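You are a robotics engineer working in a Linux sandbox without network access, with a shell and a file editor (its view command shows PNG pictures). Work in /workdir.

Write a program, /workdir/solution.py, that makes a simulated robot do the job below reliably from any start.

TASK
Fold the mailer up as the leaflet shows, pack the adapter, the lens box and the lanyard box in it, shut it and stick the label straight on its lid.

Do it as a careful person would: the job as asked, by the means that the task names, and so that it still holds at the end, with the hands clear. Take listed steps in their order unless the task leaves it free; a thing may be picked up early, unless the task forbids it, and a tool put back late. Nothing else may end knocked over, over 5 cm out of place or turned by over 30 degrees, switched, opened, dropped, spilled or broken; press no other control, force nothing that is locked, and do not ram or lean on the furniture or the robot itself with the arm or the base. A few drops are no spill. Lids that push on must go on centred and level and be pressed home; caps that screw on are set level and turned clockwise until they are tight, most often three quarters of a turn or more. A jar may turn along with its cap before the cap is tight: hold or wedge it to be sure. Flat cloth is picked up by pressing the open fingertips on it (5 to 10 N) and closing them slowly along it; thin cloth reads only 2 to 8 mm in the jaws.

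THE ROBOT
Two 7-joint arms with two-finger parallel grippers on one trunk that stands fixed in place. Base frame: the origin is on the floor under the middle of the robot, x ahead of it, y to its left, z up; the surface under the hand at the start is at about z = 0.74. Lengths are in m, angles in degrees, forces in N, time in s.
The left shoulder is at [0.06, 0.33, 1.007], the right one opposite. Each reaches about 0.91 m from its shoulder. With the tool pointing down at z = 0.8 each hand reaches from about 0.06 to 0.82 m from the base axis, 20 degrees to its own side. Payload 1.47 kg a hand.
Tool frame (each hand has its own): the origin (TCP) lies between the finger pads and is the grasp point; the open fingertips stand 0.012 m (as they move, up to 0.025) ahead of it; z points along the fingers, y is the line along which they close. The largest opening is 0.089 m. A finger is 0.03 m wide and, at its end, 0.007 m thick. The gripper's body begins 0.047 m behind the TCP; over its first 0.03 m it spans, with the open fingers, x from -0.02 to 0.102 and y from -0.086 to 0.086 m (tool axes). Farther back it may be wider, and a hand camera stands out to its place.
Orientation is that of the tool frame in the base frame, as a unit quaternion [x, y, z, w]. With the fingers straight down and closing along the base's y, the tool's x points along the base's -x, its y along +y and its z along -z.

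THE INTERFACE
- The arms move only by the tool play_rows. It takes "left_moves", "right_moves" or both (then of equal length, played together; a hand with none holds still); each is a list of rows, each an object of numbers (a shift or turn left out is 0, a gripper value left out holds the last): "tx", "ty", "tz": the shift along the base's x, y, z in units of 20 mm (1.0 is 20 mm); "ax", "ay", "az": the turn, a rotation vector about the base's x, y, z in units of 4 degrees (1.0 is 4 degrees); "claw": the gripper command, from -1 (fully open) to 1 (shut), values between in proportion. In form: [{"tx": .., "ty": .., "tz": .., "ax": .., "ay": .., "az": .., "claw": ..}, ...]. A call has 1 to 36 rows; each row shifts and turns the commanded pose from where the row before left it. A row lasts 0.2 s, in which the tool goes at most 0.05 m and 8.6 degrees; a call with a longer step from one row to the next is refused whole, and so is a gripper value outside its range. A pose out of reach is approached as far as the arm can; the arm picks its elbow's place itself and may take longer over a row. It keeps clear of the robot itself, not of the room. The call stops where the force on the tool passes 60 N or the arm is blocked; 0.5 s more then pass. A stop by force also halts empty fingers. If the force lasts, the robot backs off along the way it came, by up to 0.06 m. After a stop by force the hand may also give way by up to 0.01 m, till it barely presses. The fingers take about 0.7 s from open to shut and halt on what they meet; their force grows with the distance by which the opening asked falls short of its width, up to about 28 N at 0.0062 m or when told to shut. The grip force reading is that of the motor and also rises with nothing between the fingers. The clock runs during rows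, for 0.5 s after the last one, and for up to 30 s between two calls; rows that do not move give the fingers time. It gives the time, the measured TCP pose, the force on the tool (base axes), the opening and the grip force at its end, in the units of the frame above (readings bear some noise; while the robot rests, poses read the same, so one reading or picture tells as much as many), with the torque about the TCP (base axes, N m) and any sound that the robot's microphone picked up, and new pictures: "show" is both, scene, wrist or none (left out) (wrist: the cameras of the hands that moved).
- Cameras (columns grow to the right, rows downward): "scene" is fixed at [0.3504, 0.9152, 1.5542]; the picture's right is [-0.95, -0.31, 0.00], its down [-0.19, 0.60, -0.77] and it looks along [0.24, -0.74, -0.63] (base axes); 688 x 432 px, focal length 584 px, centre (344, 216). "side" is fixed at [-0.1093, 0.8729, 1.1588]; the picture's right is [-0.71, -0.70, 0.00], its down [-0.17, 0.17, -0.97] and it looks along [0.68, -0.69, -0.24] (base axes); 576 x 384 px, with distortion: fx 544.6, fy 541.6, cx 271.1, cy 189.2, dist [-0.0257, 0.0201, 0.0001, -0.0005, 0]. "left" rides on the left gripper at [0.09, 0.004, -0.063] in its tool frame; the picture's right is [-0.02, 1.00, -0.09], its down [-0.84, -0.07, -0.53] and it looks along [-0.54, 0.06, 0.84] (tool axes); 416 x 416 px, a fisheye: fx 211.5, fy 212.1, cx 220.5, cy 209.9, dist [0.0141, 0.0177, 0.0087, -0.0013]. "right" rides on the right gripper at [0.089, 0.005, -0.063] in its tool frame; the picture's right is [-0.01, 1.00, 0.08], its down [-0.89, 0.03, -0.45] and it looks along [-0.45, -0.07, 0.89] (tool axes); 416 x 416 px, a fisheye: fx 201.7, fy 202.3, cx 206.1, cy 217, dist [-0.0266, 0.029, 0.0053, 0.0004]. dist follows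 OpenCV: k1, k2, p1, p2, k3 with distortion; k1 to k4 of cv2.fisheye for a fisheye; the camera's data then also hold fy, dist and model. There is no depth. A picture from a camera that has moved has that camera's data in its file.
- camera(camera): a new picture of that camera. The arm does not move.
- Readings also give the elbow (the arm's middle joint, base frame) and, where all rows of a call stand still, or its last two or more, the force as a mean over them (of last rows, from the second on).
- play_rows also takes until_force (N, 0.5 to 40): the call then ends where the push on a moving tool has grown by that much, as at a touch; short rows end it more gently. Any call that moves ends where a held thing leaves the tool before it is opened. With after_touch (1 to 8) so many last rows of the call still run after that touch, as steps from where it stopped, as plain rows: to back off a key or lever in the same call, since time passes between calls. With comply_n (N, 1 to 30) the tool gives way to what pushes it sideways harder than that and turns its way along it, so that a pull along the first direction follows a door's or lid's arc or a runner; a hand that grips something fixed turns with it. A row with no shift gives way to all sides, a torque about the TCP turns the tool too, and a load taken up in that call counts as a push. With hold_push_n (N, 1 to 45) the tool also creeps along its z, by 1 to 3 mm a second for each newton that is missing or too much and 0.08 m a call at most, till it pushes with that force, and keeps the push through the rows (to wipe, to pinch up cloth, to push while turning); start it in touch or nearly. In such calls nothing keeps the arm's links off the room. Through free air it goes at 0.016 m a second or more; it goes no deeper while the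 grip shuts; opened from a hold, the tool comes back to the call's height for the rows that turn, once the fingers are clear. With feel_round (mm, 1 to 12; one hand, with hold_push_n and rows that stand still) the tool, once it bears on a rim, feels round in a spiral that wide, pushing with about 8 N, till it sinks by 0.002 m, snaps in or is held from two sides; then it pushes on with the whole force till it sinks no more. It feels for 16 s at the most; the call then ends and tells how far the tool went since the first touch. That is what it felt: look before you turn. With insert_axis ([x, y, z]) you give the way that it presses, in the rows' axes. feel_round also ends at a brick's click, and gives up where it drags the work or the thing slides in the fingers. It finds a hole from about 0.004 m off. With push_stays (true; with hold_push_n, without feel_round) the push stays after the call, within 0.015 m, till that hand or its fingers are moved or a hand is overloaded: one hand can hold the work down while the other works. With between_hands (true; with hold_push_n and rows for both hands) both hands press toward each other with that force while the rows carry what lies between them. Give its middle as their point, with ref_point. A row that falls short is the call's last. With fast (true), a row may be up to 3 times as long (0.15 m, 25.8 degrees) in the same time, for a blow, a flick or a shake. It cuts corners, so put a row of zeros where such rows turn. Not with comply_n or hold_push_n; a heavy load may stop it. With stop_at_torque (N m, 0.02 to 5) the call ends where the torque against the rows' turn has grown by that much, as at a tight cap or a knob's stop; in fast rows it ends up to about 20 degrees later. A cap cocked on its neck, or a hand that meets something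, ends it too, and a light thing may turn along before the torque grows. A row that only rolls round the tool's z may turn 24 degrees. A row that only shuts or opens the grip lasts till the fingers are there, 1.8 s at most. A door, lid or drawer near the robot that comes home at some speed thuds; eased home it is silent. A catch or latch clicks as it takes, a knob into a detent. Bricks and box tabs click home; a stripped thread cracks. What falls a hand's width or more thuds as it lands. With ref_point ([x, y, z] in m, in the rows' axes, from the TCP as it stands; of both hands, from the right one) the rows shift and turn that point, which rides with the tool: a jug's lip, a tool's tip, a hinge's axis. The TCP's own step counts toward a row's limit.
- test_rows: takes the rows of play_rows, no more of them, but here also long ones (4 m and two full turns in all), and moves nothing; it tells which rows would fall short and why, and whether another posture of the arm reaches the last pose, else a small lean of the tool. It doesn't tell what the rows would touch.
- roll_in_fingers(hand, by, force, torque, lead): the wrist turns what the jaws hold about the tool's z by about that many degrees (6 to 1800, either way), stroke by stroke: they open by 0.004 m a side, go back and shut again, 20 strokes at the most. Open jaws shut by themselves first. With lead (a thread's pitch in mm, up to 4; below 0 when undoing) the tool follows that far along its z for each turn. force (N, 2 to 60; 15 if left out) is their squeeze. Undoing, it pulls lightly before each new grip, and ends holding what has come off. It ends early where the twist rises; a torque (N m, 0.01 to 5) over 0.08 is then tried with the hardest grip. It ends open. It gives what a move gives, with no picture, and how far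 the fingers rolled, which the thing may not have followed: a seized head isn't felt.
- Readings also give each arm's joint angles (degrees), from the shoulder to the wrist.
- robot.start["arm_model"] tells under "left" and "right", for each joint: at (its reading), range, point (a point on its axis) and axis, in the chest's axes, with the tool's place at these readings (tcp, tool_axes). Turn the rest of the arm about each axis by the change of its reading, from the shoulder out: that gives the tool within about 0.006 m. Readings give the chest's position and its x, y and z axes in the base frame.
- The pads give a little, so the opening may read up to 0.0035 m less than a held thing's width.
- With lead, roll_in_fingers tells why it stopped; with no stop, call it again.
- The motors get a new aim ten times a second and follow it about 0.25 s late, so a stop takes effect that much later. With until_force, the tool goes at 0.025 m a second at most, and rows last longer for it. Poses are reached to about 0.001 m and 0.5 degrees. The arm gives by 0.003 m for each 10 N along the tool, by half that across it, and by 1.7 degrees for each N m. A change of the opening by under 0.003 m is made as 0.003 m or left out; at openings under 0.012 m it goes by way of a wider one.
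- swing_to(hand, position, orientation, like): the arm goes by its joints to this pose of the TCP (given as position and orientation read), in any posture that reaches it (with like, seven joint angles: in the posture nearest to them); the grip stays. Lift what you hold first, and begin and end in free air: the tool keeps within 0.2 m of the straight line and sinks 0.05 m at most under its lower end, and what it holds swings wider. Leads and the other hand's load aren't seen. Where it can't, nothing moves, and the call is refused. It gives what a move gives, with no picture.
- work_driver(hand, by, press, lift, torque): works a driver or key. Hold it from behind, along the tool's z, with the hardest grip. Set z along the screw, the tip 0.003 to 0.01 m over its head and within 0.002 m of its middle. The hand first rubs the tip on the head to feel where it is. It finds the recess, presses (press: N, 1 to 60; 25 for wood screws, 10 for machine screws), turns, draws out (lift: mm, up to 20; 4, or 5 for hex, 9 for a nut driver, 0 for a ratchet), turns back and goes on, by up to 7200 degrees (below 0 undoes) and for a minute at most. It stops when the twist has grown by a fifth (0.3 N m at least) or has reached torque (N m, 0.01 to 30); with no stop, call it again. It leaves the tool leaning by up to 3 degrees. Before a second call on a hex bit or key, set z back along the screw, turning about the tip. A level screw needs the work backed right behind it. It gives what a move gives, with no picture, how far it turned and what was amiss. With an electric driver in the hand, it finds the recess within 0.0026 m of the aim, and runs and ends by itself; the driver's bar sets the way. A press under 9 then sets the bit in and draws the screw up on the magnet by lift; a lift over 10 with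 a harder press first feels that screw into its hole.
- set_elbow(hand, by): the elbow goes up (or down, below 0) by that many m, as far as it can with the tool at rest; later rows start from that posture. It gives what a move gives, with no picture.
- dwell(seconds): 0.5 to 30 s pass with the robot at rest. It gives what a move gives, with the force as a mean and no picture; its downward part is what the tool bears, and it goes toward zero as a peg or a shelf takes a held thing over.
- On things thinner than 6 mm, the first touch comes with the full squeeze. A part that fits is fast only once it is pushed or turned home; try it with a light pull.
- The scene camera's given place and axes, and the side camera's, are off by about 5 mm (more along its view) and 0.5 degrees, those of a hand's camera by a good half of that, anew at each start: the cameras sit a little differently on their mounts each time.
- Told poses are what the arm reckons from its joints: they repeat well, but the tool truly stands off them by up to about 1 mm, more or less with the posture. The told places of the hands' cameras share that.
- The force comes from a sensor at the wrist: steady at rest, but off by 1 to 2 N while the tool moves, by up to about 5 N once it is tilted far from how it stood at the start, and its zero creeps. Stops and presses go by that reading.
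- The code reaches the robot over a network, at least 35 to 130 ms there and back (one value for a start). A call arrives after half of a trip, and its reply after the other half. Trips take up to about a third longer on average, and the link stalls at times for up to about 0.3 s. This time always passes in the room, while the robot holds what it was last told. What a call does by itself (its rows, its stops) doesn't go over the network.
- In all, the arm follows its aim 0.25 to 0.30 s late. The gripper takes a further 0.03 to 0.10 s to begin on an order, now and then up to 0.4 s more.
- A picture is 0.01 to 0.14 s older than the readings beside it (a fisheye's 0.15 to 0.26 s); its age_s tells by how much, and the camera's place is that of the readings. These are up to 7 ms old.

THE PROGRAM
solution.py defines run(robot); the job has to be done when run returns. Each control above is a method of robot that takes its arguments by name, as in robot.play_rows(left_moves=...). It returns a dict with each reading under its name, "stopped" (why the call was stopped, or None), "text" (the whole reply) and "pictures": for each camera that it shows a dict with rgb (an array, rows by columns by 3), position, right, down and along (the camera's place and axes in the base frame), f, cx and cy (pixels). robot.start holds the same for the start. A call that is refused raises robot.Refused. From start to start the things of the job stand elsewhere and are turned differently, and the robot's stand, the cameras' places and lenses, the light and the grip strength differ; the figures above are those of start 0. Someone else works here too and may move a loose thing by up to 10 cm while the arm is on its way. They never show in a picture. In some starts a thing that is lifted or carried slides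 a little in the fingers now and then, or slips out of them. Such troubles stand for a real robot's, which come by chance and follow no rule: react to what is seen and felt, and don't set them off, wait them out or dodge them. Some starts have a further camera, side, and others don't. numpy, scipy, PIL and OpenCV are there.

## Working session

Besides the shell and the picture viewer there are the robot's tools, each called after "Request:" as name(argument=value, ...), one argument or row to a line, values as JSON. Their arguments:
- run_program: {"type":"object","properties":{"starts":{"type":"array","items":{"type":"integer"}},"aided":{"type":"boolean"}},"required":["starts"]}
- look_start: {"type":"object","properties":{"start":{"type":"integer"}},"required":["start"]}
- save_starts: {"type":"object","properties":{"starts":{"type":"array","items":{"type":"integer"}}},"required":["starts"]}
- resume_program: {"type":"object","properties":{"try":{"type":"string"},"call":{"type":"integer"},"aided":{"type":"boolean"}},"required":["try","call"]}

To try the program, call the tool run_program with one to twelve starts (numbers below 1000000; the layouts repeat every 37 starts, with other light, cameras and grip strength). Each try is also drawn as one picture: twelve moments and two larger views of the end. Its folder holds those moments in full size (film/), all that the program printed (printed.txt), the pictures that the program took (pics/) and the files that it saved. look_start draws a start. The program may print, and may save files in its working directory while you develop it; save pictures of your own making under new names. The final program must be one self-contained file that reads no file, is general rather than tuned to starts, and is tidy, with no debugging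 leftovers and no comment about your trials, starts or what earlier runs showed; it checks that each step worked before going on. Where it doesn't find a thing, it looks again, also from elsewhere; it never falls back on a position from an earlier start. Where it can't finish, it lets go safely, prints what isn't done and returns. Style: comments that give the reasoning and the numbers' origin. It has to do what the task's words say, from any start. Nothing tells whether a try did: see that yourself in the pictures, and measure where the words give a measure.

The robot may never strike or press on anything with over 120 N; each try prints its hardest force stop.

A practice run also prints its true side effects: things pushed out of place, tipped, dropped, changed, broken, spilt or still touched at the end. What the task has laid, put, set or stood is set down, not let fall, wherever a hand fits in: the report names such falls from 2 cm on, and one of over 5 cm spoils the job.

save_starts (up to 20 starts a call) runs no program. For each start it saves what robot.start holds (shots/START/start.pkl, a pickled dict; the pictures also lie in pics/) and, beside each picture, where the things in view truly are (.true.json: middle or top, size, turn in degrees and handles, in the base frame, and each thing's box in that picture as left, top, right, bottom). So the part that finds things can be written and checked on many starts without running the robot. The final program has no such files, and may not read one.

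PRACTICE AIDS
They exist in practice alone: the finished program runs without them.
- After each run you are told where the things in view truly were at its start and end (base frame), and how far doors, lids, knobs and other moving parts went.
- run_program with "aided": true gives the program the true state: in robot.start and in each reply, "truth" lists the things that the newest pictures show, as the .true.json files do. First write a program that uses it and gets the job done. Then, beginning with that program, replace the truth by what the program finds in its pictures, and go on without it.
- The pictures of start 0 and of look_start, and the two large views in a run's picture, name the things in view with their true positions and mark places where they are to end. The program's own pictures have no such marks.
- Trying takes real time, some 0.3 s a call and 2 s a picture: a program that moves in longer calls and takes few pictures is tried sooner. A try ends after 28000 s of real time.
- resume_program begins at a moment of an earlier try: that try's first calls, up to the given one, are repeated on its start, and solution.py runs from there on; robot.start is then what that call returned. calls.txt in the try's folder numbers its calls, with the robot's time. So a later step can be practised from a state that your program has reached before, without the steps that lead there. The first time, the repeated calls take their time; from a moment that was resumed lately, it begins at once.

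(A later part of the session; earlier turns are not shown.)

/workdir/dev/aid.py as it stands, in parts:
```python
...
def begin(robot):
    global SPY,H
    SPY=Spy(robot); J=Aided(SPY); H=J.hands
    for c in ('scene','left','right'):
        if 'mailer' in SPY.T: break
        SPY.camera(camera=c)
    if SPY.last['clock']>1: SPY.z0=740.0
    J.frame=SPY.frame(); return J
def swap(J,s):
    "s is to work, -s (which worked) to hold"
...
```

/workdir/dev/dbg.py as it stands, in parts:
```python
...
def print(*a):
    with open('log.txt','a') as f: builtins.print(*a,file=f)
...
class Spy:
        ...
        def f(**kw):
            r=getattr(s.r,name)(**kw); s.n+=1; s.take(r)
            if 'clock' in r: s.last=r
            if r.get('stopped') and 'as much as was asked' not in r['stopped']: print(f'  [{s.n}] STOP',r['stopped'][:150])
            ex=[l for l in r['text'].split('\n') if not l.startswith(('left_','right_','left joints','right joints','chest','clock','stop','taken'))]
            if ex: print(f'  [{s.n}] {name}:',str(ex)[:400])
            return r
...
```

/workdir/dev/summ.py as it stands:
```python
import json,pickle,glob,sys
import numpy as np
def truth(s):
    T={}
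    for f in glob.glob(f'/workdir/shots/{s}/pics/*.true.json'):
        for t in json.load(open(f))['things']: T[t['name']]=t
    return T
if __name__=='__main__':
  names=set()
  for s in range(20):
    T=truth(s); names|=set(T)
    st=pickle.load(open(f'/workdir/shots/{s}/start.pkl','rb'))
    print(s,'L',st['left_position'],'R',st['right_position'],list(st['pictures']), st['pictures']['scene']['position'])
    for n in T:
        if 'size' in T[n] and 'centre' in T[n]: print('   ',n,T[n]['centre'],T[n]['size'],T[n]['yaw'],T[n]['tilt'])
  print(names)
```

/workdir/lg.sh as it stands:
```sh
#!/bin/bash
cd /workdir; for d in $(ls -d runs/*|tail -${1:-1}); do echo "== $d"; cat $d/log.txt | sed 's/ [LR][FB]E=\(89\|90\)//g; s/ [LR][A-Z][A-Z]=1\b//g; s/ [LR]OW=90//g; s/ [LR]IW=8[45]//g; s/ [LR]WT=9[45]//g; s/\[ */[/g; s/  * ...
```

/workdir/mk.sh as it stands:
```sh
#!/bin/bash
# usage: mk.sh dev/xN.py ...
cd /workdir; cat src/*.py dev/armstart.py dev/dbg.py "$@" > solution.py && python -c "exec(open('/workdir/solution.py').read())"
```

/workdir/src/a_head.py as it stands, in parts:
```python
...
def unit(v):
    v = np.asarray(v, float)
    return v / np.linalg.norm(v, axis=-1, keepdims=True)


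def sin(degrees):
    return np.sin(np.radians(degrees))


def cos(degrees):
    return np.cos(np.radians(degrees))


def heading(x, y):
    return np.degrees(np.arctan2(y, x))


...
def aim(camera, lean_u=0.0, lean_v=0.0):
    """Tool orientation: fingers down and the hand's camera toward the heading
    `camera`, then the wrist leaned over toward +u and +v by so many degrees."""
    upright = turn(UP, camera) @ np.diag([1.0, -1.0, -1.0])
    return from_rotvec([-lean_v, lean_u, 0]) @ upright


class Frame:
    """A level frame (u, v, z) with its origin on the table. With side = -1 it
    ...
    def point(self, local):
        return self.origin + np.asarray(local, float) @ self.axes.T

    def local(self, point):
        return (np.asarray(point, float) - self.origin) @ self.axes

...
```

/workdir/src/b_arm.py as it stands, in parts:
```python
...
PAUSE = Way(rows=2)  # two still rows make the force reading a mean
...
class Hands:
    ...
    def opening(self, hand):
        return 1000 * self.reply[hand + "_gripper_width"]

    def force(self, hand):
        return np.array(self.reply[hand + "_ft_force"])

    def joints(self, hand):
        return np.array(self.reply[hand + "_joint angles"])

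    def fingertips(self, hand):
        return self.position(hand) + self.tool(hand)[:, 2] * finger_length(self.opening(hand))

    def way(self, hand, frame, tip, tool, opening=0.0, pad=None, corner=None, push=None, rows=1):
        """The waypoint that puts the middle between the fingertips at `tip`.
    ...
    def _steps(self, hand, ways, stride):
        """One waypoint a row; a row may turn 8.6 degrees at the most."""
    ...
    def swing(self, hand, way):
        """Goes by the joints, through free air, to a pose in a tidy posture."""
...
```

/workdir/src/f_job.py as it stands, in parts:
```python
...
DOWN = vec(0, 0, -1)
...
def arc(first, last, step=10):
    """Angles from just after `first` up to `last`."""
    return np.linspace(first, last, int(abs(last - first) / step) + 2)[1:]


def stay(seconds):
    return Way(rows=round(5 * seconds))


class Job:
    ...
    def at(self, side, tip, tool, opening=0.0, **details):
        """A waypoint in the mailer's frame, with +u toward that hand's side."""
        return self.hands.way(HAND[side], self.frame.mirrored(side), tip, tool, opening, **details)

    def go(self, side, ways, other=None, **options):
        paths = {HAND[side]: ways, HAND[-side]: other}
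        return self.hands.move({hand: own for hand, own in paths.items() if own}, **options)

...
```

```bash
cd /workdir && ./lg.sh
```

```text
== runs/037_start0
7 at [0.7 -17. 75.3] 19.5 [0.6 -0.8 -0.2] label [0. 0. 75.] 0.0 0 [0.815, 0.816] [0.647, -0.384, 0.777]
[23.9 33.6 -0.9 140.1 -124. 86.3 -95. ]
9 pinched [0.2 -17.3 75.3] 0.3 [0.5 -0.9 -0.3] label [0. 0. 75.] 0.0 0 [0.815, 0.816] [0.647, -0.384, 0.777]
11 pull 19 [0.2 -17.3 75.3] 0.3 [-0.6 2.8 0. ] label [0. 0. 75.] 0.0 0 [0.815, 0.816] [0.647, -0.384, 0.777]
[-110.2 59.6 160. ]
13 pull 22 [0.3 -17.4 75.3] 0.3 [-1.4 7.7 0. ] label [0. 0. 75.] 0.0 0 [0.815, 0.816] [0.647, -0.384, 0.777]
[-166.4 -0.8 270. ]
15 pull 25 [0.3 -19.1 75.3] 0.3 [-2.6 10.8 -0.4] label [0.5 -0.8 75. ] 1.0 0 [0.815, 0.816] [0.646, -0.383, 0.777]
[-161. -9.2 130. ]
17 pull 28 [0.7 -22.8 75.3] 0.3 [-1.5 10.4 -0.3] label [0.5 -4.4 75. ] 1.0 0 [0.815, 0.816] [0.642, -0.381, 0.777]
[-168.9 21.5 260. ]
19 pull 31 [1. -23.9 75.6] 0.3 [-2.9 13.7 -0.1] label [1. -5.3 75. ] 1.0 0 [0.815, 0.816] [0.642, -0.381, 0.777]
[-227.2 19.4 240. ]
21 pull 35 [1.7 -27.7 75.1] 0.3 [-2.2 15.4 0. ] label [1.5 -9.7 75. ] 2.0 0 [0.815, 0.816] [0.639, -0.379, 0.777]
[-260.8 -2.4 290. ]
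23 pull 40 [2. -32.9 75.2] 0.3 [-1. 13.3 -0.2] label [2. -14.2 75. ] 2.0 0 [0.815, 0.816] [0.635, -0.376, 0.777]
[-191.2 18.9 10. ]
25 pull 50 [2.9 -41.4 75.3] 0.3 [-1.1 15.9 -0.2] label [2.5 -22.2 75. ] 2.0 0 [0.815, 0.816] [0.628, -0.373, 0.777]
[-199.1 49.6 130. ]
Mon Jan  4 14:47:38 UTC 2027
```

```bash
cd /workdir && cat > dev/x11.py <<'E'
def run(robot):
    J=begin(robot); J.guard=0; SPY.camera(camera='scene'); SPY.camera(camera='right')
    def note(t):
        SPY.camera(camera='right'); l=SPY.T['label']; print(SPY.n,t,G.local(H.fingertips('right')),H.opening('right'),H.force('right')@G.axes,'   label',G.local(1000*np.array(l['centre'])),l['yaw']-G.yaw,l['tilt'],l['foot_top_z'],SPY.T['label feeder']['centre'])
    l=SPY.T['label']; print(time.time())
    G=Frame(np.r_[1000*np.array(l['centre'][:2]),SPY.z0],l['yaw'])
    def w(a,r,o=0,**k): return H.way('right',G,(0,-10-r*cos(a),75.3+r*sin(a)),aim(0,0,a-90),o,**k)
    H.swing('right',w(35,80,20))
    J.go(1,[w(15,40,20),w(3,35,20),w(3,5,20,rows=3),PAUSE]); note('at'); print(H.joints('right'))
    J.go(1,[w(3,5,0,rows=3),PAUSE]); note('pinched')
    a=45 if l['yaw']<-100 else 80
    J.go(1,[w(b,5) for b in arc(3,a,6)]+[PAUSE]); note(f'turned {a}')
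    for r in (7,9,12,16,22,30):
        J.go(1,[w(a,r,rows=2),stay(1)]); note(f' pull {r}')
E
./mk.sh dev/aid.py dev/x11.py
```

```text
(no output)
```

Request:
run_program(
  starts=[0,1],
  aided=true,
)

```text
start 0: the program ran to its end; ended at 22 s after 21 calls; force stops 0; side effects: wo label is still touched; picture: runs/038_start0/film.png
truly, at the start (base frame, m): mailer middle [0.585, -0.047, 0.741], turned -89.0 degrees; adapter middle [0.747, 0.438, 0.756], turned 23.0 degrees; mailer inside top [0.589, -0.047, 0.743], turned -89.0 degrees; lens box middle [0.664, 0.383, 0.754], turned 123.0 degrees; lanyard box middle [0.58, 0.317, 0.752], turned 15.0 degrees; label middle [0.601, -0.356, 0.815], turned -122.0 degrees; mailer front wall middle [0.509, -0.048, 0.741], turned to 0.0 degrees (shut 90.0, open 0.0); mailer right outer wall middle [0.586, -0.169, 0.741], turned to -0.0 degrees (shut 90.0, open 0.0); mailer right front ear middle [0.512, -0.158, 0.741], turned to -0.0 degrees (shut 90.0, open 0.0); mailer back wall middle [0.66, -0.045, 0.741], turned to -0.0 degrees (shut 90.0, open 0.0); mailer right wall top middle [0.587, -0.201, 0.741], turned to -0.0 degrees (shut 90.0, open 0.0); mailer right back ear middle [0.66, -0.155, 0.741], turned to 0.0 degrees (shut 90.0, open 0.0); mailer right inner wall middle [0.587, -0.233, 0.741], turned to -0.0 degrees (shut 90.0, open 0.0); mailer left front ear middle [0.509, 0.062, 0.741], turned to -0.0 degrees (shut 90.0, open 0.0); mailer left outer wall middle [0.583, 0.076, 0.741], turned to -0.0 degrees (shut 90.0, open 0.0); mailer lid middle [0.734, -0.044, 0.741], turned to -0.0 degrees (shut 90.0, open 0.0)
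truly, at the end (base frame, m): mailer middle [0.585, -0.047, 0.741], turned -89.0 degrees; adapter middle [0.747, 0.438, 0.756], turned 23.0 degrees; mailer inside top [0.589, -0.047, 0.743], turned -89.0 degrees; lens box middle [0.664, 0.383, 0.754], turned 123.0 degrees; lanyard box middle [0.58, 0.317, 0.752], turned 15.0 degrees; label middle [0.588, -0.353, 0.83], turned -121.0 degrees; label feeder middle [0.629, -0.377, 0.781], turned -121.0 degrees; mailer right inner wall middle [0.587, -0.233, 0.741], turned to -0.0 degrees (shut 90.0, open 0.0); mailer right wall top middle [0.587, -0.201, 0.741], turned to -0.0 degrees (shut 90.0, open 0.0); mailer right outer wall middle [0.586, -0.169, 0.741], turned to -0.0 degrees (shut 90.0, open 0.0); mailer right front ear middle [0.512, -0.158, 0.741], turned to -0.0 degrees (shut 90.0, open 0.0); mailer right back ear middle [0.66, -0.155, 0.741], turned to 0.0 degrees (shut 90.0, open 0.0); mailer right lid wing middle [0.735, -0.147, 0.741], turned to 0.0 degrees (shut 90.0, open 0.0); mailer front wall middle [0.509, -0.048, 0.741], turned to 0.0 degrees (shut 90.0, open 0.0); mailer back wall middle [0.66, -0.045, 0.741], turned to -0.0 degrees (shut 90.0, open 0.0); mailer lid middle [0.734, -0.044, 0.741], turned to -0.0 degrees (shut 90.0, open 0.0)
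truly, parts that move: mailer front wall turns from 90 (shut) to 0 (open) degrees: 0 at the start, 0 to 0 on the way, 0 at the end; mailer right outer wall turns from 90 (shut) to 0 (open) degrees: -0 at the start, -0 to -0 on the way, -0 at the end; mailer right front ear turns from 90 (shut) to 0 (open) degrees: -0 at the start, -0 to -0 on the way, -0 at the end; mailer back wall turns from 90 (shut) to 0 (open) degrees: -0 at the start, -0 to -0 on the way, -0 at the end; mailer right wall top turns from 90 (shut) to 0 (open) degrees: -0 at the start, -0 to -0 on the way, -0 at the end; mailer right back ear turns from 90 (shut) to 0 (open) degrees: 0 at the start, 0 to 0 on the way, 0 at the end; mailer right inner wall turns from 90 (shut) to 0 (open) degrees: -0 at the start, -0 to -0 on the way, -0 at the end; mailer left front ear turns from 90 (shut) to 0 (open) degrees: -0 at the start, -0 to -0 on the way, -0 at the end

start 1: the program ran to its end; ended at 25 s after 22 calls; force stops 0; side effects: none; picture: runs/038_start1/film.png
truly, at the start (base frame, m): mailer middle [0.59, 0.006, 0.739], turned -81.0 degrees; adapter middle [0.588, 0.291, 0.754], turned -144.0 degrees; mailer inside top [0.594, 0.007, 0.74], turned -81.0 degrees; lens box middle [0.515, 0.351, 0.753], turned 38.0 degrees; lanyard box middle [0.673, 0.26, 0.75], turned 44.0 degrees; label middle [0.653, -0.31, 0.813], turned -67.0 degrees; mailer right front ear middle [0.534, -0.113, 0.739], turned to -0.0 degrees (shut 90.0, open 0.0); mailer front wall middle [0.516, -0.005, 0.739], turned to 0.0 degrees (shut 90.0, open 0.0); mailer right outer wall middle [0.609, -0.115, 0.739], turned to -0.0 degrees (shut 90.0, open 0.0); mailer right wall top middle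 [0.614, -0.147, 0.739], turned to -0.0 degrees (shut 90.0, open 0.0); mailer left front ear middle [0.501, 0.104, 0.739], turned to -0.0 degrees (shut 90.0, open 0.0); mailer right inner wall middle [0.618, -0.178, 0.739], turned to -0.0 degrees (shut 90.0, open 0.0); mailer right back ear middle [0.68, -0.091, 0.739], turned to 0.0 degrees (shut 90.0, open 0.0); mailer back wall middle [0.665, 0.018, 0.739], turned to -0.0 degrees (shut 90.0, open 0.0); mailer left outer wall middle [0.572, 0.127, 0.739], turned to -0.0 degrees (shut 90.0, open 0.0); mailer left wall top middle [0.567, 0.159, 0.739], turned to -0.0 degrees (shut 90.0, open 0.0)
truly, at the end (base frame, m): mailer middle [0.59, 0.006, 0.739], turned -81.0 degrees; adapter middle [0.588, 0.291, 0.754], turned -144.0 degrees; mailer inside top [0.594, 0.007, 0.74], turned -81.0 degrees; lens box middle [0.515, 0.351, 0.753], turned 38.0 degrees; lanyard box middle [0.673, 0.26, 0.75], turned 44.0 degrees; label middle [0.653, -0.31, 0.812], turned -67.0 degrees; label feeder middle [0.702, -0.29, 0.775], turned -67.0 degrees; mailer right inner wall middle [0.618, -0.178, 0.739], turned to -0.0 degrees (shut 90.0, open 0.0); mailer right wall top middle [0.614, -0.147, 0.739], turned to -0.0 degrees (shut 90.0, open 0.0); mailer right outer wall middle [0.609, -0.115, 0.739], turned to -0.0 degrees (shut 90.0, open 0.0); mailer right front ear middle [0.534, -0.113, 0.739], turned to -0.0 degrees (shut 90.0, open 0.0); mailer right back ear middle [0.68, -0.091, 0.739], turned to 0.0 degrees (shut 90.0, open 0.0); mailer right lid wing middle [0.753, -0.073, 0.739], turned to 0.0 degrees (shut 90.0, open 0.0); mailer front wall middle [0.516, -0.005, 0.739], turned to 0.0 degrees (shut 90.0, open 0.0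); mailer back wall middle [0.665, 0.018, 0.739], turned to -0.0 degrees (shut 90.0, open 0.0); mailer left front ear middle [0.501, 0.104, 0.739], turned to -0.0 degrees (shut 90.0, open 0.0)
truly, parts that move: mailer right front ear turns from 90 (shut) to 0 (open) degrees: -0 at the start, -0 to -0 on the way, -0 at the end; mailer front wall turns from 90 (shut) to 0 (open) degrees: 0 at the start, 0 to 0 on the way, 0 at the end; mailer right outer wall turns from 90 (shut) to 0 (open) degrees: -0 at the start, -0 to -0 on the way, -0 at the end; mailer right wall top turns from 90 (shut) to 0 (open) degrees: -0 at the start, -0 to -0 on the way, -0 at the end; mailer left front ear turns from 90 (shut) to 0 (open) degrees: -0 at the start, -0 to -0 on the way, -0 at the end; mailer right inner wall turns from 90 (shut) to 0 (open) degrees: -0 at the start, -0 to -0 on the way, -0 at the end; mailer right back ear turns from 90 (shut) to 0 (open) degrees: 0 at the start, 0 to 0 on the way, 0 at the end; mailer back wall turns from 90 (shut) to 0 (open) degrees: -0 at the start, -0 to -0 on the way, -0 at the end
```

```bash
cd /workdir && ./lg.sh 2
```

```text
== runs/038_start0
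1799074096.5352068
5 at [-0.3 -14.7 75.8] 20.0 [0.3 -0.4 -0.4] label [0. 0. 75.] 0.0 0 [0.815, 0.816] [0.646, -0.384, 0.777]
[12.5 30.7 8.4 141.7 -127.8 85.6 -98.6]
7 pinched [-0.4 -15.4 75.6] 0.3 [-1.5 -1.5 -0.5] label [0. 0. 76.] 0.0 0 [0.815, 0.817] [0.646, -0.384, 0.777]
9 turned 45 [-0.5 -13.9 79.1] 0.3 [-1.6 -2.1 -0.5] label [0.6 2.8 82. ] 0.0 0 [0.815, 0.83] [0.646, -0.384, 0.777]
11 pull 7 [-0.4 -14. 79.2] 0.3 [-3.3 1.3 -3.6] label [0.6 2.8 82. ] 0.0 0 [0.815, 0.83] [0.646, -0.384, 0.777]
13 pull 9 [-0. -14.2 79.1] 0.3 [-3.9 3.8 -6.4] label [0.6 2.8 82. ] 0.0 0 [0.815, 0.83] [0.646, -0.384, 0.777]
15 pull 12 [0.6 -15.9 79.5] 0.3 [-2.7 5.4 -9.1] label [1.2 1.9 82. ] 1.0 0 [0.815, 0.83] [0.644, -0.384, 0.777]
17 pull 16 [2.4 -20.4 79.7] 0.3 [-0.9 3.9 -12.7] label [3. -2.9 83. ] 1.0 0 [0.815, 0.83] [0.64, -0.383, 0.777]
19 pull 22 [3.3 -24.3 83.9] 0.3 [-0.2 4.1 -13. ] label [4.2 -6.8 86. ] 1.0 2 [0.818, 0.834] [0.635, -0.38, 0.779]
21 pull 30 [3.9 -30. 88.5] 0.3 [0.9 3.7 -12.7] label [4.3 -12.6 90. ] 1.0 4 [0.821, 0.839] [0.629, -0.377, 0.781]
== runs/038_start1
1799074097.450597
5 at [-0. -15.5 75.9] 19.5 [0.3 -0.3 -0.1] label [0. 0. 76.] 0.0 0 [0.812, 0.813] [0.702, -0.29, 0.775]
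[-2.4 33. -10.9 137.7 144.9 82.2 -79.6]
7 pinched [0. -15.9 76.1] 0.5 [0.3 -2.9 1. ] label [0. 0. 76.] 0.0 0 [0.812, 0.814] [0.702, -0.29, 0.775]
9 turned 80 [0.2 -10.9 80.9] 0.5 [0.4 -1.4 1.9] label [0.4 8.5 85. ] 0.0 0 [0.812, 0.833] [0.702, -0.29, 0.775]
11 pull 7 [0. -11.1 82. ] 0.5 [-0.1 -0.6 -1.4] label [0.4 8.5 85. ] 0.0 0 [0.812, 0.833] [0.702, -0.29, 0.775]
13 pull 9 [-0.6 -11.5 83.8] 0.5 [0.5 1. -1.2] label [-0. 7.6 85. ] 0.0 0 [0.812, 0.833] [0.702, -0.29, 0.775]
15 pull 12 [0. -12.1 86.7] 0.5 [-1.3 0.5 -2.1] label [-0. 7.6 85. ] 0.0 0 [0.812, 0.833] [0.702, -0.29, 0.775]
17 pull 16 [-0. -12.8 90.2] 0.5 [0.4 0.8 -2.5] label [-0. 7.6 85. ] 0.0 0 [0.812, 0.833] [0.702, -0.29, 0.775]
19 pull 22 [-0.6 -13.5 93.8] 0.5 [0.2 1.9 -9.2] label [-0. 7.6 85. ] 0.0 0 [0.812, 0.833] [0.702, -0.29, 0.775]
 [20] STOP stopped in row 4 (right hand): the held thing left the tool
22 pull 30 [0.1 -15.4 105.4] 0.0 [0.3 -0.1 0.2] label [0. 0. 75.] 0.0 0 [0.812, 0.813] [0.702, -0.29, 0.775]
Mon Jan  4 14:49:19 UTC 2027
```

```bash
cd /workdir; cat > dev/x12.py <<'E'
def run(robot):
    J=begin(robot); J.guard=0; SPY.camera(camera='scene'); SPY.camera(camera='right')
    G=Frame([602,-355,740],-123)
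    def note(t):
        SPY.camera(camera='right'); l=SPY.T['label']; f=SPY.T['label feeder']; print(SPY.n,t,G.local(H.fingertips('right')),H.opening('right'),H.force('right')@G.axes,H.reply['right_ft_torque']@G.axes*1000,'   label',G.local(1000*np.array(l['centre'])),l['yaw']-G.yaw,l['tilt'],'feeder',G.local(1000*np.array(f['centre'])),f['yaw']-G.yaw,f['tilt'])
    t=aim(0,0,-62); w=partial(H.way,'right',G)
    H.command['right']=w((0,-24,105),aim(0,0,-72),0)
    for st in H._steps('right',[w((0,-80,125),t),J.at(1,(15,-19,110),t)],18)[:16]:
        s=J.go(1,[st,PAUSE],carrying=True); note('')
        if s: break
E
./mk.sh dev/aid.py dev/x12.py
```

```text
(no output)
```

Request:
resume_program(
  try="035_start0",
  call=231,
  aided=true,
)

```text
start 0: the program crashed; ended at 337 s after 3 calls; force stops 0; side effects: wo label is still touched; picture: runs/039_start0/film.png
truly, at the start (base frame, m): mailer middle [0.585, -0.047, 0.741], turned -89.0 degrees; adapter middle [0.747, 0.438, 0.756], turned 23.0 degrees; mailer inside top [0.589, -0.047, 0.743], turned -89.0 degrees; lens box middle [0.664, 0.383, 0.754], turned 123.0 degrees; lanyard box middle [0.58, 0.317, 0.752], turned 15.0 degrees; label middle [0.601, -0.356, 0.815], turned -122.0 degrees; mailer front wall middle [0.509, -0.048, 0.741], turned to 0.0 degrees (shut 90.0, open 0.0); mailer right outer wall middle [0.586, -0.169, 0.741], turned to -0.0 degrees (shut 90.0, open 0.0); mailer right front ear middle [0.512, -0.158, 0.741], turned to -0.0 degrees (shut 90.0, open 0.0); mailer back wall middle [0.66, -0.045, 0.741], turned to -0.0 degrees (shut 90.0, open 0.0); mailer right wall top middle [0.587, -0.201, 0.741], turned to -0.0 degrees (shut 90.0, open 0.0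); mailer right back ear middle [0.66, -0.155, 0.741], turned to 0.0 degrees (shut 90.0, open 0.0); mailer right inner wall middle [0.587, -0.233, 0.741], turned to -0.0 degrees (shut 90.0, open 0.0); mailer left front ear middle [0.509, 0.062, 0.741], turned to -0.0 degrees (shut 90.0, open 0.0); mailer left outer wall middle [0.583, 0.076, 0.741], turned to -0.0 degrees (shut 90.0, open 0.0); mailer lid middle [0.734, -0.044, 0.741], turned to -0.0 degrees (shut 90.0, open 0.0)
truly, at the end (base frame, m): adapter middle [0.747, 0.438, 0.756], turned 23.0 degrees; lens box middle [0.664, 0.383, 0.754], turned 123.0 degrees; lanyard box middle [0.58, 0.317, 0.752], turned 15.0 degrees; label middle [0.598, -0.356, 0.833], turned -122.0 degrees; mailer left wall top middle [0.479, 0.06, 0.799], turned to 94.3 degrees (shut 90.0, open 0.0); label feeder middle [0.637, -0.38, 0.785], turned -122.0 degrees; mailer left outer wall middle [0.48, 0.063, 0.77], turned to 89.5 degrees (shut 90.0, open 0.0); mailer left inner wall middle [0.479, 0.056, 0.771], turned to 85.0 degrees (shut 90.0, open 0.0); mailer lid middle [0.474, -0.03, 0.797], turned to 91.5 degrees (shut 90.0, open 0.0); mailer back wall middle [0.519, -0.033, 0.77], turned to 91.3 degrees (shut 90.0, open 0.0); mailer tuck flap middle [0.43, -0.027, 0.769], turned to 88.0 degrees (shut 90.0, open 0.0); mailer front wall middle [0.427, -0.027, 0.77], turned to 89.1 degrees (shut 90.0, open 0.0); mailer right wall top middle [0.467, -0.12, 0.799], turned to 94.8 degrees (shut 90.0, open 0.0); mailer right lid wing middle [0.47, -0.112, 0.776], turned to 90.7 degrees (shut 90.0, open 0.0); mailer right outer wall middle [0.467, -0.123, 0.77], turned to 89.5 degrees (shut 90.0, open 0.0); mailer right inner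 wall middle [0.468, -0.116, 0.77], turned to 84.5 degrees (shut 90.0, open 0.0)
truly, parts that move: mailer front wall turns from 90 (shut) to 0 (open) degrees: 0 at the start, 0 to 89.1 on the way, 89.1 at the end; mailer right outer wall turns from 90 (shut) to 0 (open) degrees: -0 at the start, -0 to 89.5 on the way, 89.5 at the end; mailer right front ear turns from 90 (shut) to 0 (open) degrees: -0 at the start, -0 to -0 on the way, -0 at the end; mailer back wall turns from 90 (shut) to 0 (open) degrees: -0 at the start, -0 to 91.3 on the way, 91.3 at the end; mailer right wall top turns from 90 (shut) to 0 (open) degrees: -0 at the start, -0 to 94.8 on the way, 94.8 at the end; mailer right back ear turns from 90 (shut) to 0 (open) degrees: 0 at the start, 0 to 0 on the way, 0 at the end; mailer right inner wall turns from 90 (shut) to 0 (open) degrees: -0 at the start, -0 to 84.5 on the way, 84.5 at the end; mailer left front ear turns from 90 (shut) to 0 (open) degrees: -0 at the start, -0 to -0 on the way, -0 at the end
Traceback (most recent call last):
  File "solution.py", line 645, in run
    J=begin(robot); J.guard=0; SPY.camera(camera='scene'); SPY.camera(camera='right')
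  File "solution.py", line 634, in begin
    J.frame=SPY.frame(); return J
            ~~~~~~~~~^^
  File "solution.py", line 607, in frame
    m=s.T['mailer']; o=1000*np.array(m['centre']);
      ~~~^^^^^^^^^^
KeyError: 'mailer'
```

```bash
cd /workdir && ./lg.sh
```

```text
== runs/039_start0
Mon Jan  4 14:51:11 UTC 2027cat: runs/039_start0/log.txt: No such file or directory
```

```bash
cd /workdir && head -1 runs/034*/log.txt | cut -c130-; python - <<'E'
s=open('dev/aid.py').read()
s=s.replace("    if SPY.last['clock']>1: SPY.z0=740.0\n","    if SPY.last['clock']>1: SPY.z0=740.0\n    SPY.T.setdefault('mailer',dict(centre=[0.473,-0.03,0.741],yaw=-94,foot_top_z=[0.74,0.743]))\n")
open('dev/aid.py','w').write(s)
E
./mk.sh dev/aid.py dev/x12.py
```

```text
816]} {'name': 'label feeder', 'centre': [0.647, -0.384, 0.777], 'size': [0.12, 0.118, 0.075], 'yaw': -123.0, 'tilt': 0, 'foot_top_z': [0.74, 0.815]}
```

Request:
resume_program(
  try="035_start0",
  call=231,
  aided=true,
)

```text
start 0: the program ran to its end; ended at 358 s after 37 calls; force stops 0; side effects: wo label is still touched; picture: runs/040_start0/film.png
truly, at the start (base frame, m): mailer middle [0.585, -0.047, 0.741], turned -89.0 degrees; adapter middle [0.747, 0.438, 0.756], turned 23.0 degrees; mailer inside top [0.589, -0.047, 0.743], turned -89.0 degrees; lens box middle [0.664, 0.383, 0.754], turned 123.0 degrees; lanyard box middle [0.58, 0.317, 0.752], turned 15.0 degrees; label middle [0.601, -0.356, 0.815], turned -122.0 degrees; mailer front wall middle [0.509, -0.048, 0.741], turned to 0.0 degrees (shut 90.0, open 0.0); mailer right outer wall middle [0.586, -0.169, 0.741], turned to -0.0 degrees (shut 90.0, open 0.0); mailer right front ear middle [0.512,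 -0.158, 0.741], turned to -0.0 degrees (shut 90.0, open 0.0); mailer back wall middle [0.66, -0.045, 0.741], turned to -0.0 degrees (shut 90.0, open 0.0); mailer right wall top middle [0.587, -0.201, 0.741], turned to -0.0 degrees (shut 90.0, open 0.0); mailer right back ear middle [0.66, -0.155, 0.741], turned to 0.0 degrees (shut 90.0, open 0.0); mailer right inner wall middle [0.587, -0.233, 0.741], turned to -0.0 degrees (shut 90.0, open 0.0); mailer left front ear middle [0.509, 0.062, 0.741], turned to -0.0 degrees (shut 90.0, open 0.0); mailer left outer wall middle [0.583, 0.076, 0.741], turned to -0.0 degrees (shut 90.0, open 0.0); mailer lid middle [0.734, -0.044, 0.741], turned to -0.0 degrees (shut 90.0, open 0.0)
truly, at the end (base frame, m): adapter middle [0.747, 0.438, 0.756], turned 23.0 degrees; lens box middle [0.664, 0.383, 0.754], turned 123.0 degrees; lanyard box middle [0.58, 0.317, 0.752], turned 15.0 degrees; label middle [0.496, -0.116, 0.845], turned -99.0 degrees; mailer right wall top middle [0.467, -0.12, 0.799], turned to 94.8 degrees (shut 90.0, open 0.0); mailer right lid wing middle [0.47, -0.112, 0.776], turned to 90.7 degrees (shut 90.0, open 0.0); mailer left wall top middle [0.479, 0.06, 0.799], turned to 94.3 degrees (shut 90.0, open 0.0); mailer right inner wall middle [0.468, -0.116, 0.77], turned to 84.5 degrees (shut 90.0, open 0.0); mailer right outer wall middle [0.467, -0.123, 0.77], turned to 89.5 degrees (shut 90.0, open 0.0); mailer right front ear middle [0.441, -0.118, 0.769], turned to 89.4 degrees (shut 90.0, open 0.0); mailer lid middle [0.474, -0.03, 0.797], turned to 91.5 degrees (shut 90.0, open 0.0); mailer left outer wall middle [0.48, 0.063, 0.77], turned to 89.5 degrees (shut 90.0, open 0.0); mailer left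 inner wall middle [0.479, 0.056, 0.771], turned to 85.0 degrees (shut 90.0, open 0.0); mailer tuck flap middle [0.43, -0.027, 0.769], turned to 88.0 degrees (shut 90.0, open 0.0); mailer front wall middle [0.427, -0.027, 0.77], turned to 89.1 degrees (shut 90.0, open 0.0); mailer back wall middle [0.519, -0.033, 0.77], turned to 91.3 degrees (shut 90.0, open 0.0)
truly, parts that move: mailer front wall turns from 90 (shut) to 0 (open) degrees: 0 at the start, 0 to 89.1 on the way, 89.1 at the end; mailer right outer wall turns from 90 (shut) to 0 (open) degrees: -0 at the start, -0 to 89.5 on the way, 89.5 at the end; mailer right front ear turns from 90 (shut) to 0 (open) degrees: -0 at the start, -0 to 89.4 on the way, 89.4 at the end; mailer back wall turns from 90 (shut) to 0 (open) degrees: -0 at the start, -0 to 91.3 on the way, 91.3 at the end; mailer right wall top turns from 90 (shut) to 0 (open) degrees: -0 at the start, -0 to 94.8 on the way, 94.8 at the end; mailer right back ear turns from 90 (shut) to 0 (open) degrees: 0 at the start, 0 to 0 on the way, 0 at the end; mailer right inner wall turns from 90 (shut) to 0 (open) degrees: -0 at the start, -0 to 84.5 on the way, 84.5 at the end; mailer left front ear turns from 90 (shut) to 0 (open) degrees: -0 at the start, -0 to -0 on the way, -0 at the end
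```

```bash
cd /workdir && ./lg.sh
```

```text
== runs/040_start0
7 [3.7 -37.7 101.6] 1.6 [1.9 3. -12.8] [-339.7 -339.8 -130. ] label [3.7 -16.7 96. ] 2.0 9 feeder [2.3 27.7 46. ] 2.0 9
9 [-0.9 -51.5 114.6] 0.3 [0.2 -0.7 0. ] [8.4 5.4 -20. ] label [-0.9 -28. 111. ] 2.0 4 feeder [1.8 8.3 37. ] 3.0 0
11 [0.5 -65.8 119.8] 0.3 [0.4 -0.6 0. ] [5.9 27.7 10. ] label [1.7 -43. 117. ] 3.0 2 feeder [1.8 8.3 37. ] 3.0 0
13 [-0.2 -80. 124.7] 0.3 [0.6 -0.7 0. ] [5.9 27.7 30. ] label [1. -56.6 120. ] 3.0 6 feeder [1.8 8.3 37. ] 3.0 0
15 [-11.6 -93.2 123.5] 0.3 [0.6 -0.7 0.1] [3.4 49.9 40. ] label [-11.4 -70.6 118. ] 4.0 9 feeder [1.8 8.3 37. ] 3.0 0
17 [-22.2 -106.4 123.4] 0.3 [0.5 -0.6 0. ] [14.3 33.1 20. ] label [-22.9 -84. 117. ] 6.0 12 feeder [1.8 8.3 37. ] 3.0 0
19 [-33.3 -119.3 122.3] 0.3 [0.5 -0.8 0.2] [0.4 36.1 10. ] label [-35. -96.7 115. ] 8.0 14 feeder [1.8 8.3 37. ] 3.0 0
21 [-45.2 -132.6 121.5] 0.3 [0.4 -0.6 -0.1] [22.7 38.6 0. ] label [-46.5 -110.1 113. ] 9.0 17 feeder [1.8 8.3 37. ] 3.0 0
23 [-56.6 -145.7 120.6] 0.3 [0.5 -0.6 0.1] [-8. 30.6 10. ] label [-58.9 -124.1 112. ] 11.0 17 feeder [1.8 8.3 37. ] 3.0 0
25 [-67.7 -159. 119.2] 0.3 [0.5 -0.8 -0.1] [44.9 41.1 0. ] label [-71. -136.7 111. ] 13.0 17 feeder [1.8 8.3 37. ] 3.0 0
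27 [-79.2 -172.5 118.2] 0.3 [0.5 -0.6 0.1] [8.8 41.5 20. ] label [-83.4 -150.7 110. ] 15.0 17 feeder [1.8 8.3 37. ] 3.0 0
29 [-90.4 -186.1 117.8] 0.3 [0.6 -0.4 -0.2] [34. 57.8 30. ] label [-94.9 -164.2 109. ] 17.0 17 feeder [1.8 8.3 37. ] 3.0 0
31 [-101.7 -199.9 116.5] 0.3 [0.7 -0.9 -0.2] [56.2 60.3 20. ] label [-107.3 -178.2 108. ] 19.0 18 feeder [1.8 8.3 37. ] 3.0 0
33 [-112.8 -213.1 115.9] 0.3 [0.5 -0.8 -0.1] [44.9 41.1 10. ] label [-118.8 -191.6 107. ] 20.0 18 feeder [1.8 8.3 37. ] 3.0 0
35 [-123.6 -226.3 114.9] 0.3 [0.7 -0.6 0.2] [-13.4 39. 30. ] label [-130.3 -205.1 106. ] 22.0 18 feeder [1.8 8.3 37. ] 3.0 0
37 [-135.1 -240.2 113.7] 0.3 [0.6 -0.8 0. ] [34. 57.8 10. ] label [-142.7 -219.1 105. ] 24.0 18 feeder [1.8 8.3 37. ] 3.0 0
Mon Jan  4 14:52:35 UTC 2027
```

```bash
cd /workdir && python - <<'E'
s=open('dev/x11.py').read()
s=s[:s.index("    def w(a,r")]+'''    def w(a,v,z,o=0,**k): return H.way('right',G,(0,v,75.3+z),aim(0,0,a-90),o,**k)
    H.swing('right',w(35,-80,45,20))
    J.go(1,[w(15,-50,10,20),w(3,-45,1,20),w(3,-19,0.5,20,rows=3),PAUSE]); note('at')
    J.go(1,[w(3,-19,0.5,0,rows=3),PAUSE]); note('pinched')
    for z in (5,9,14,24,34,44):
        J.go(1,[w(3+z/2,-19+z/3,z,rows=2),stay(3)]); note(f' lift {z}')
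        J.go(1,[stay(5)]); note(f'   later')
        if z>6 and abs(H.force('right')[2])<2: break
'''
open('dev/x11.py','w').write(s)
E
./mk.sh dev/aid.py dev/x11.py
```

```text
(no output)
```

Request:
run_program(
  starts=[0],
  aided=true,
)

```text
start 0: the program ran to its end; ended at 65 s after 31 calls; force stops 0; side effects: wo label is still touched; picture: runs/041_start0/film.png
truly, at the start (base frame, m): mailer middle [0.585, -0.047, 0.741], turned -89.0 degrees; adapter middle [0.747, 0.438, 0.756], turned 23.0 degrees; mailer inside top [0.589, -0.047, 0.743], turned -89.0 degrees; lens box middle [0.664, 0.383, 0.754], turned 123.0 degrees; lanyard box middle [0.58, 0.317, 0.752], turned 15.0 degrees; label middle [0.601, -0.356, 0.815], turned -122.0 degrees; mailer front wall middle [0.509, -0.048, 0.741], turned to 0.0 degrees (shut 90.0, open 0.0); mailer right outer wall middle [0.586, -0.169, 0.741], turned to -0.0 degrees (shut 90.0, open 0.0); mailer right front ear middle [0.512, -0.158, 0.741], turned to -0.0 degrees (shut 90.0, open 0.0); mailer back wall middle [0.66, -0.045, 0.741], turned to -0.0 degrees (shut 90.0, open 0.0); mailer right wall top middle [0.587, -0.201, 0.741], turned to -0.0 degrees (shut 90.0, open 0.0); mailer right back ear middle [0.66, -0.155, 0.741], turned to 0.0 degrees (shut 90.0, open 0.0); mailer right inner wall middle [0.587, -0.233, 0.741], turned to -0.0 degrees (shut 90.0, open 0.0); mailer left front ear middle [0.509, 0.062, 0.741], turned to -0.0 degrees (shut 90.0, open 0.0); mailer left outer wall middle [0.583, 0.076, 0.741], turned to -0.0 degrees (shut 90.0, open 0.0); mailer lid middle [0.734, -0.044, 0.741], turned to -0.0 degrees (shut 90.0, open 0.0)
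truly, at the end (base frame, m): mailer middle [0.585, -0.047, 0.741], turned -89.0 degrees; adapter middle [0.747, 0.438, 0.756], turned 23.0 degrees; mailer inside top [0.589, -0.047, 0.743], turned -89.0 degrees; lens box middle [0.664, 0.383, 0.754], turned 123.0 degrees; lanyard box middle [0.58, 0.317, 0.752], turned 15.0 degrees; label middle [0.615, -0.365, 0.85], turned -122.0 degrees; label feeder middle [0.646, -0.384, 0.795], turned -122.0 degrees; mailer right inner wall middle [0.587, -0.233, 0.741], turned to -0.0 degrees (shut 90.0, open 0.0); mailer right wall top middle [0.587, -0.201, 0.741], turned to -0.0 degrees (shut 90.0, open 0.0); mailer right outer wall middle [0.586, -0.169, 0.741], turned to -0.0 degrees (shut 90.0, open 0.0); mailer right front ear middle [0.512, -0.158, 0.741], turned to -0.0 degrees (shut 90.0, open 0.0); mailer right back ear middle [0.66, -0.155, 0.741], turned to 0.0 degrees (shut 90.0, open 0.0); mailer right lid wing middle [0.735, -0.147, 0.741], turned to 0.0 degrees (shut 90.0, open 0.0); mailer front wall middle [0.509, -0.048, 0.741], turned to 0.0 degrees (shut 90.0, open 0.0); mailer back wall middle [0.66, -0.045, 0.741], turned to -0.0 degrees (shut 90.0, open 0.0); mailer lid middle [0.734, -0.044, 0.741], turned to -0.0 degrees (shut 90.0, open 0.0)
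truly, parts that move: mailer front wall turns from 90 (shut) to 0 (open) degrees: 0 at the start, 0 to 0 on the way, 0 at the end; mailer right outer wall turns from 90 (shut) to 0 (open) degrees: -0 at the start, -0 to -0 on the way, -0 at the end; mailer right front ear turns from 90 (shut) to 0 (open) degrees: -0 at the start, -0 to -0 on the way, -0 at the end; mailer back wall turns from 90 (shut) to 0 (open) degrees: -0 at the start, -0 to -0 on the way, -0 at the end; mailer right wall top turns from 90 (shut) to 0 (open) degrees: -0 at the start, -0 to -0 on the way, -0 at the end; mailer right back ear turns from 90 (shut) to 0 (open) degrees: 0 at the start, 0 to 0 on the way, 0 at the end; mailer right inner wall turns from 90 (shut) to 0 (open) degrees: -0 at the start, -0 to -0 on the way, -0 at the end; mailer left front ear turns from 90 (shut) to 0 (open) degrees: -0 at the start, -0 to -0 on the way, -0 at the end
```

```bash
cd /workdir && ./lg.sh
```

```text
== runs/041_start0
1799074393.4487872
5 at [0.4 -19.2 75.2] 20.0 [0.2 -0.5 -0.4] label [0. 0. 75.] 0.0 0 [0.815, 0.816] [0.646, -0.384, 0.777]
7 pinched [0.2 -19.7 75.7] 0.3 [2.1 -2.2 1.2] label [0. 0. 76.] 0.0 0 [0.815, 0.816] [0.646, -0.384, 0.777]
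9 lift 5 [0.4 -19.8 76.5] 0.3 [-0.3 -3.6 -8. ] label [0. 0. 76.] 0.0 0 [0.815, 0.818] [0.646, -0.384, 0.777]
11 later [0.3 -19.7 76.6] 0.3 [-1.1 -3.5 -8.7] label [0. 0. 77.] 0.0 0 [0.815, 0.818] [0.646, -0.384, 0.777]
13 lift 9 [0.2 -16.5 82.1] 0.3 [-0.2 -1.5 -9.4] label [0.1 3.6 81. ] 0.0 2 [0.818, 0.824] [0.647, -0.385, 0.78]
15 later [0.1 -16.5 82.2] 0.3 [0.6 -2.1 -9.1] label [0.1 3.6 81. ] 0.0 2 [0.818, 0.824] [0.647, -0.385, 0.78]
17 lift 14 [0.6 -14. 86.5] 0.3 [0.6 1.2 -11.4] label [-0.1 5.8 85. ] 0.0 4 [0.821, 0.829] [0.648, -0.386, 0.782]
19 later [0.6 -14. 86.5] 0.3 [0.1 1.3 -11.6] label [-0.1 5.8 85. ] 0.0 4 [0.821, 0.829] [0.648, -0.386, 0.782]
21 lift 24 [0.9 -10.2 97.4] 0.8 [0.7 2.9 -12.9] label [0.8 10. 94. ] 0.0 9 [0.827, 0.841] [0.648, -0.386, 0.786]
23 later [0.8 -10.3 97.6] 0.8 [0.4 3. -13.1] label [0.8 10. 94. ] 0.0 9 [0.827, 0.841] [0.648, -0.386, 0.786]
25 lift 34 [1.4 -6.6 107.5] 0.8 [-0.8 3.6 -14.3] label [1. 13.6 102. ] 0.0 14 [0.833, 0.852] [0.647, -0.386, 0.79]
27 later [1.1 -7. 107.6] 0.8 [1.3 1.5 -12.4] label [0.1 13. 102. ] 0.0 14 [0.833, 0.852] [0.647, -0.385, 0.791]
29 lift 44 [1.1 -2.8 117.3] 1.3 [0.2 2.7 -13.9] label [0.2 16.6 110. ] 0.0 19 [0.838, 0.862] [0.646, -0.385, 0.794]
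31 later [0.9 -3.3 117.9] 1.3 [0.6 2. -13.1] label [0.2 16.6 110. ] 0.0 19 [0.838, 0.863] [0.646, -0.384, 0.795]
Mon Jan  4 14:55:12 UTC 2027
```

```bash
cd /workdir && python - <<'E'
import sys; sys.path.insert(0,'dev')
from summ import truth; import numpy as np
o=[]
for s in range(37):
    l=truth(s)['label']; a=np.radians(l['yaw']); c=np.array(l['centre'][:2])+0.053*np.array([-np.sin(a),np.cos(a)])
    o.append((round(float(np.hypot(*(c-[0.06,0.33]))),2),s,l['centre'][:2],l['yaw']))
print(sorted(o))
E
```

```text
[(0.72, 15, [0.549, -0.177], -56.0), (0.76, 31, [0.527, -0.247], -69.0), (0.8, 11, [0.674, -0.142], -67.0), (0.82, 5, [0.576, -0.276], -71.0), (0.82, 7, [0.555, -0.272], -109.0), (0.82, 34, [0.582, -0.247], -95.0), (0.83, 18, [0.658, -0.22], -59.0), (0.84, 13, [0.544, -0.302], -108.0), (0.84, 35, [0.481, -0.373], -79.0), (0.85, 12, [0.597, -0.309], -68.0), (0.86, 26, [0.596, -0.295], -97.0), (0.86, 28, [0.655, -0.219], -102.0), (0.87, 4, [0.506, -0.403], -69.0), (0.87, 33, [0.61, -0.292], -93.0), (0.88, 3, [0.628, -0.334], -52.0), (0.88, 6, [0.668, -0.244], -97.0), (0.88, 9, [0.475, -0.405], -100.0), (0.89, 1, [0.653, -0.31], -67.0), (0.89, 10, [0.499, -0.389], -123.0), (0.9, 17, [0.573, -0.377], -88.0), (0.9, 19, [0.554, -0.367], -126.0), (0.91, 25, [0.706, -0.307], -41.0), (0.91, 29, [0.591, -0.362], -103.0), (0.91, 30, [0.581, -0.395], -68.0), (0.92, 0, [0.601, -0.356], -122.0), (0.92, 2, [0.542, -0.425], -84.0), (0.93, 16, [0.535, -0.432], -92.0), (0.93, 20, [0.637, -0.339], -108.0), (0.93, 36, [0.695, -0.307], -80.0), (0.95, 21, [0.561, -0.431], -101.0), (0.96, 27, [0.602, -0.401], -116.0), (0.98, 8, [0.44, -0.524], -122.0), (1.0, 24, [0.562, -0.487], -112.0), (1.0, 32, [0.655, -0.477], -54.0), (1.01, 14, [0.589, -0.518], -73.0), (1.01, 23, [0.489, -0.579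], -69.0), (1.05, 22, [0.545, -0.553], -118.0)]
```

```bash
cd /workdir && python - <<'E'
s=open('dev/x11.py').read()
s=s[:s.index("    for z in (5,9")]+'''    mode={-56:'pull',-69:'lift'}.get(round(l['yaw']),'down')
    if mode!='down':
        c=G.point((-15,65,75)); d=unit(H.arms['left'].shoulder[:2]-c[:2]); W=Frame(c,heading(*d)); t=aim(180,30)
        p=lambda z,**k:H.way('left',W,(0,0,z),t,0,corner=DOWN,**k)
        H.swing('left',p(90)); J.go(-1,[p(10),p(0,rows=2),p(0,push=38*DOWN,rows=3),PAUSE]); print(H.force('left'))
    for d in (4,7,10,13,16,20,25):
        J.go(1,[{'pull':w(3,-19-d,0.5,rows=2),'lift':w(3+d,-19,d*1.2,rows=2),'down':w(3,-19,-d,rows=2)}[mode],stay(1)]); note(f' {mode} {d}')
        if d>6 and not 3<np.linalg.norm(H.force('right'))<35: break
'''
open('dev/x11.py','w').write(s)
E
./mk.sh dev/aid.py dev/x11.py
```

```text
(no output)
```

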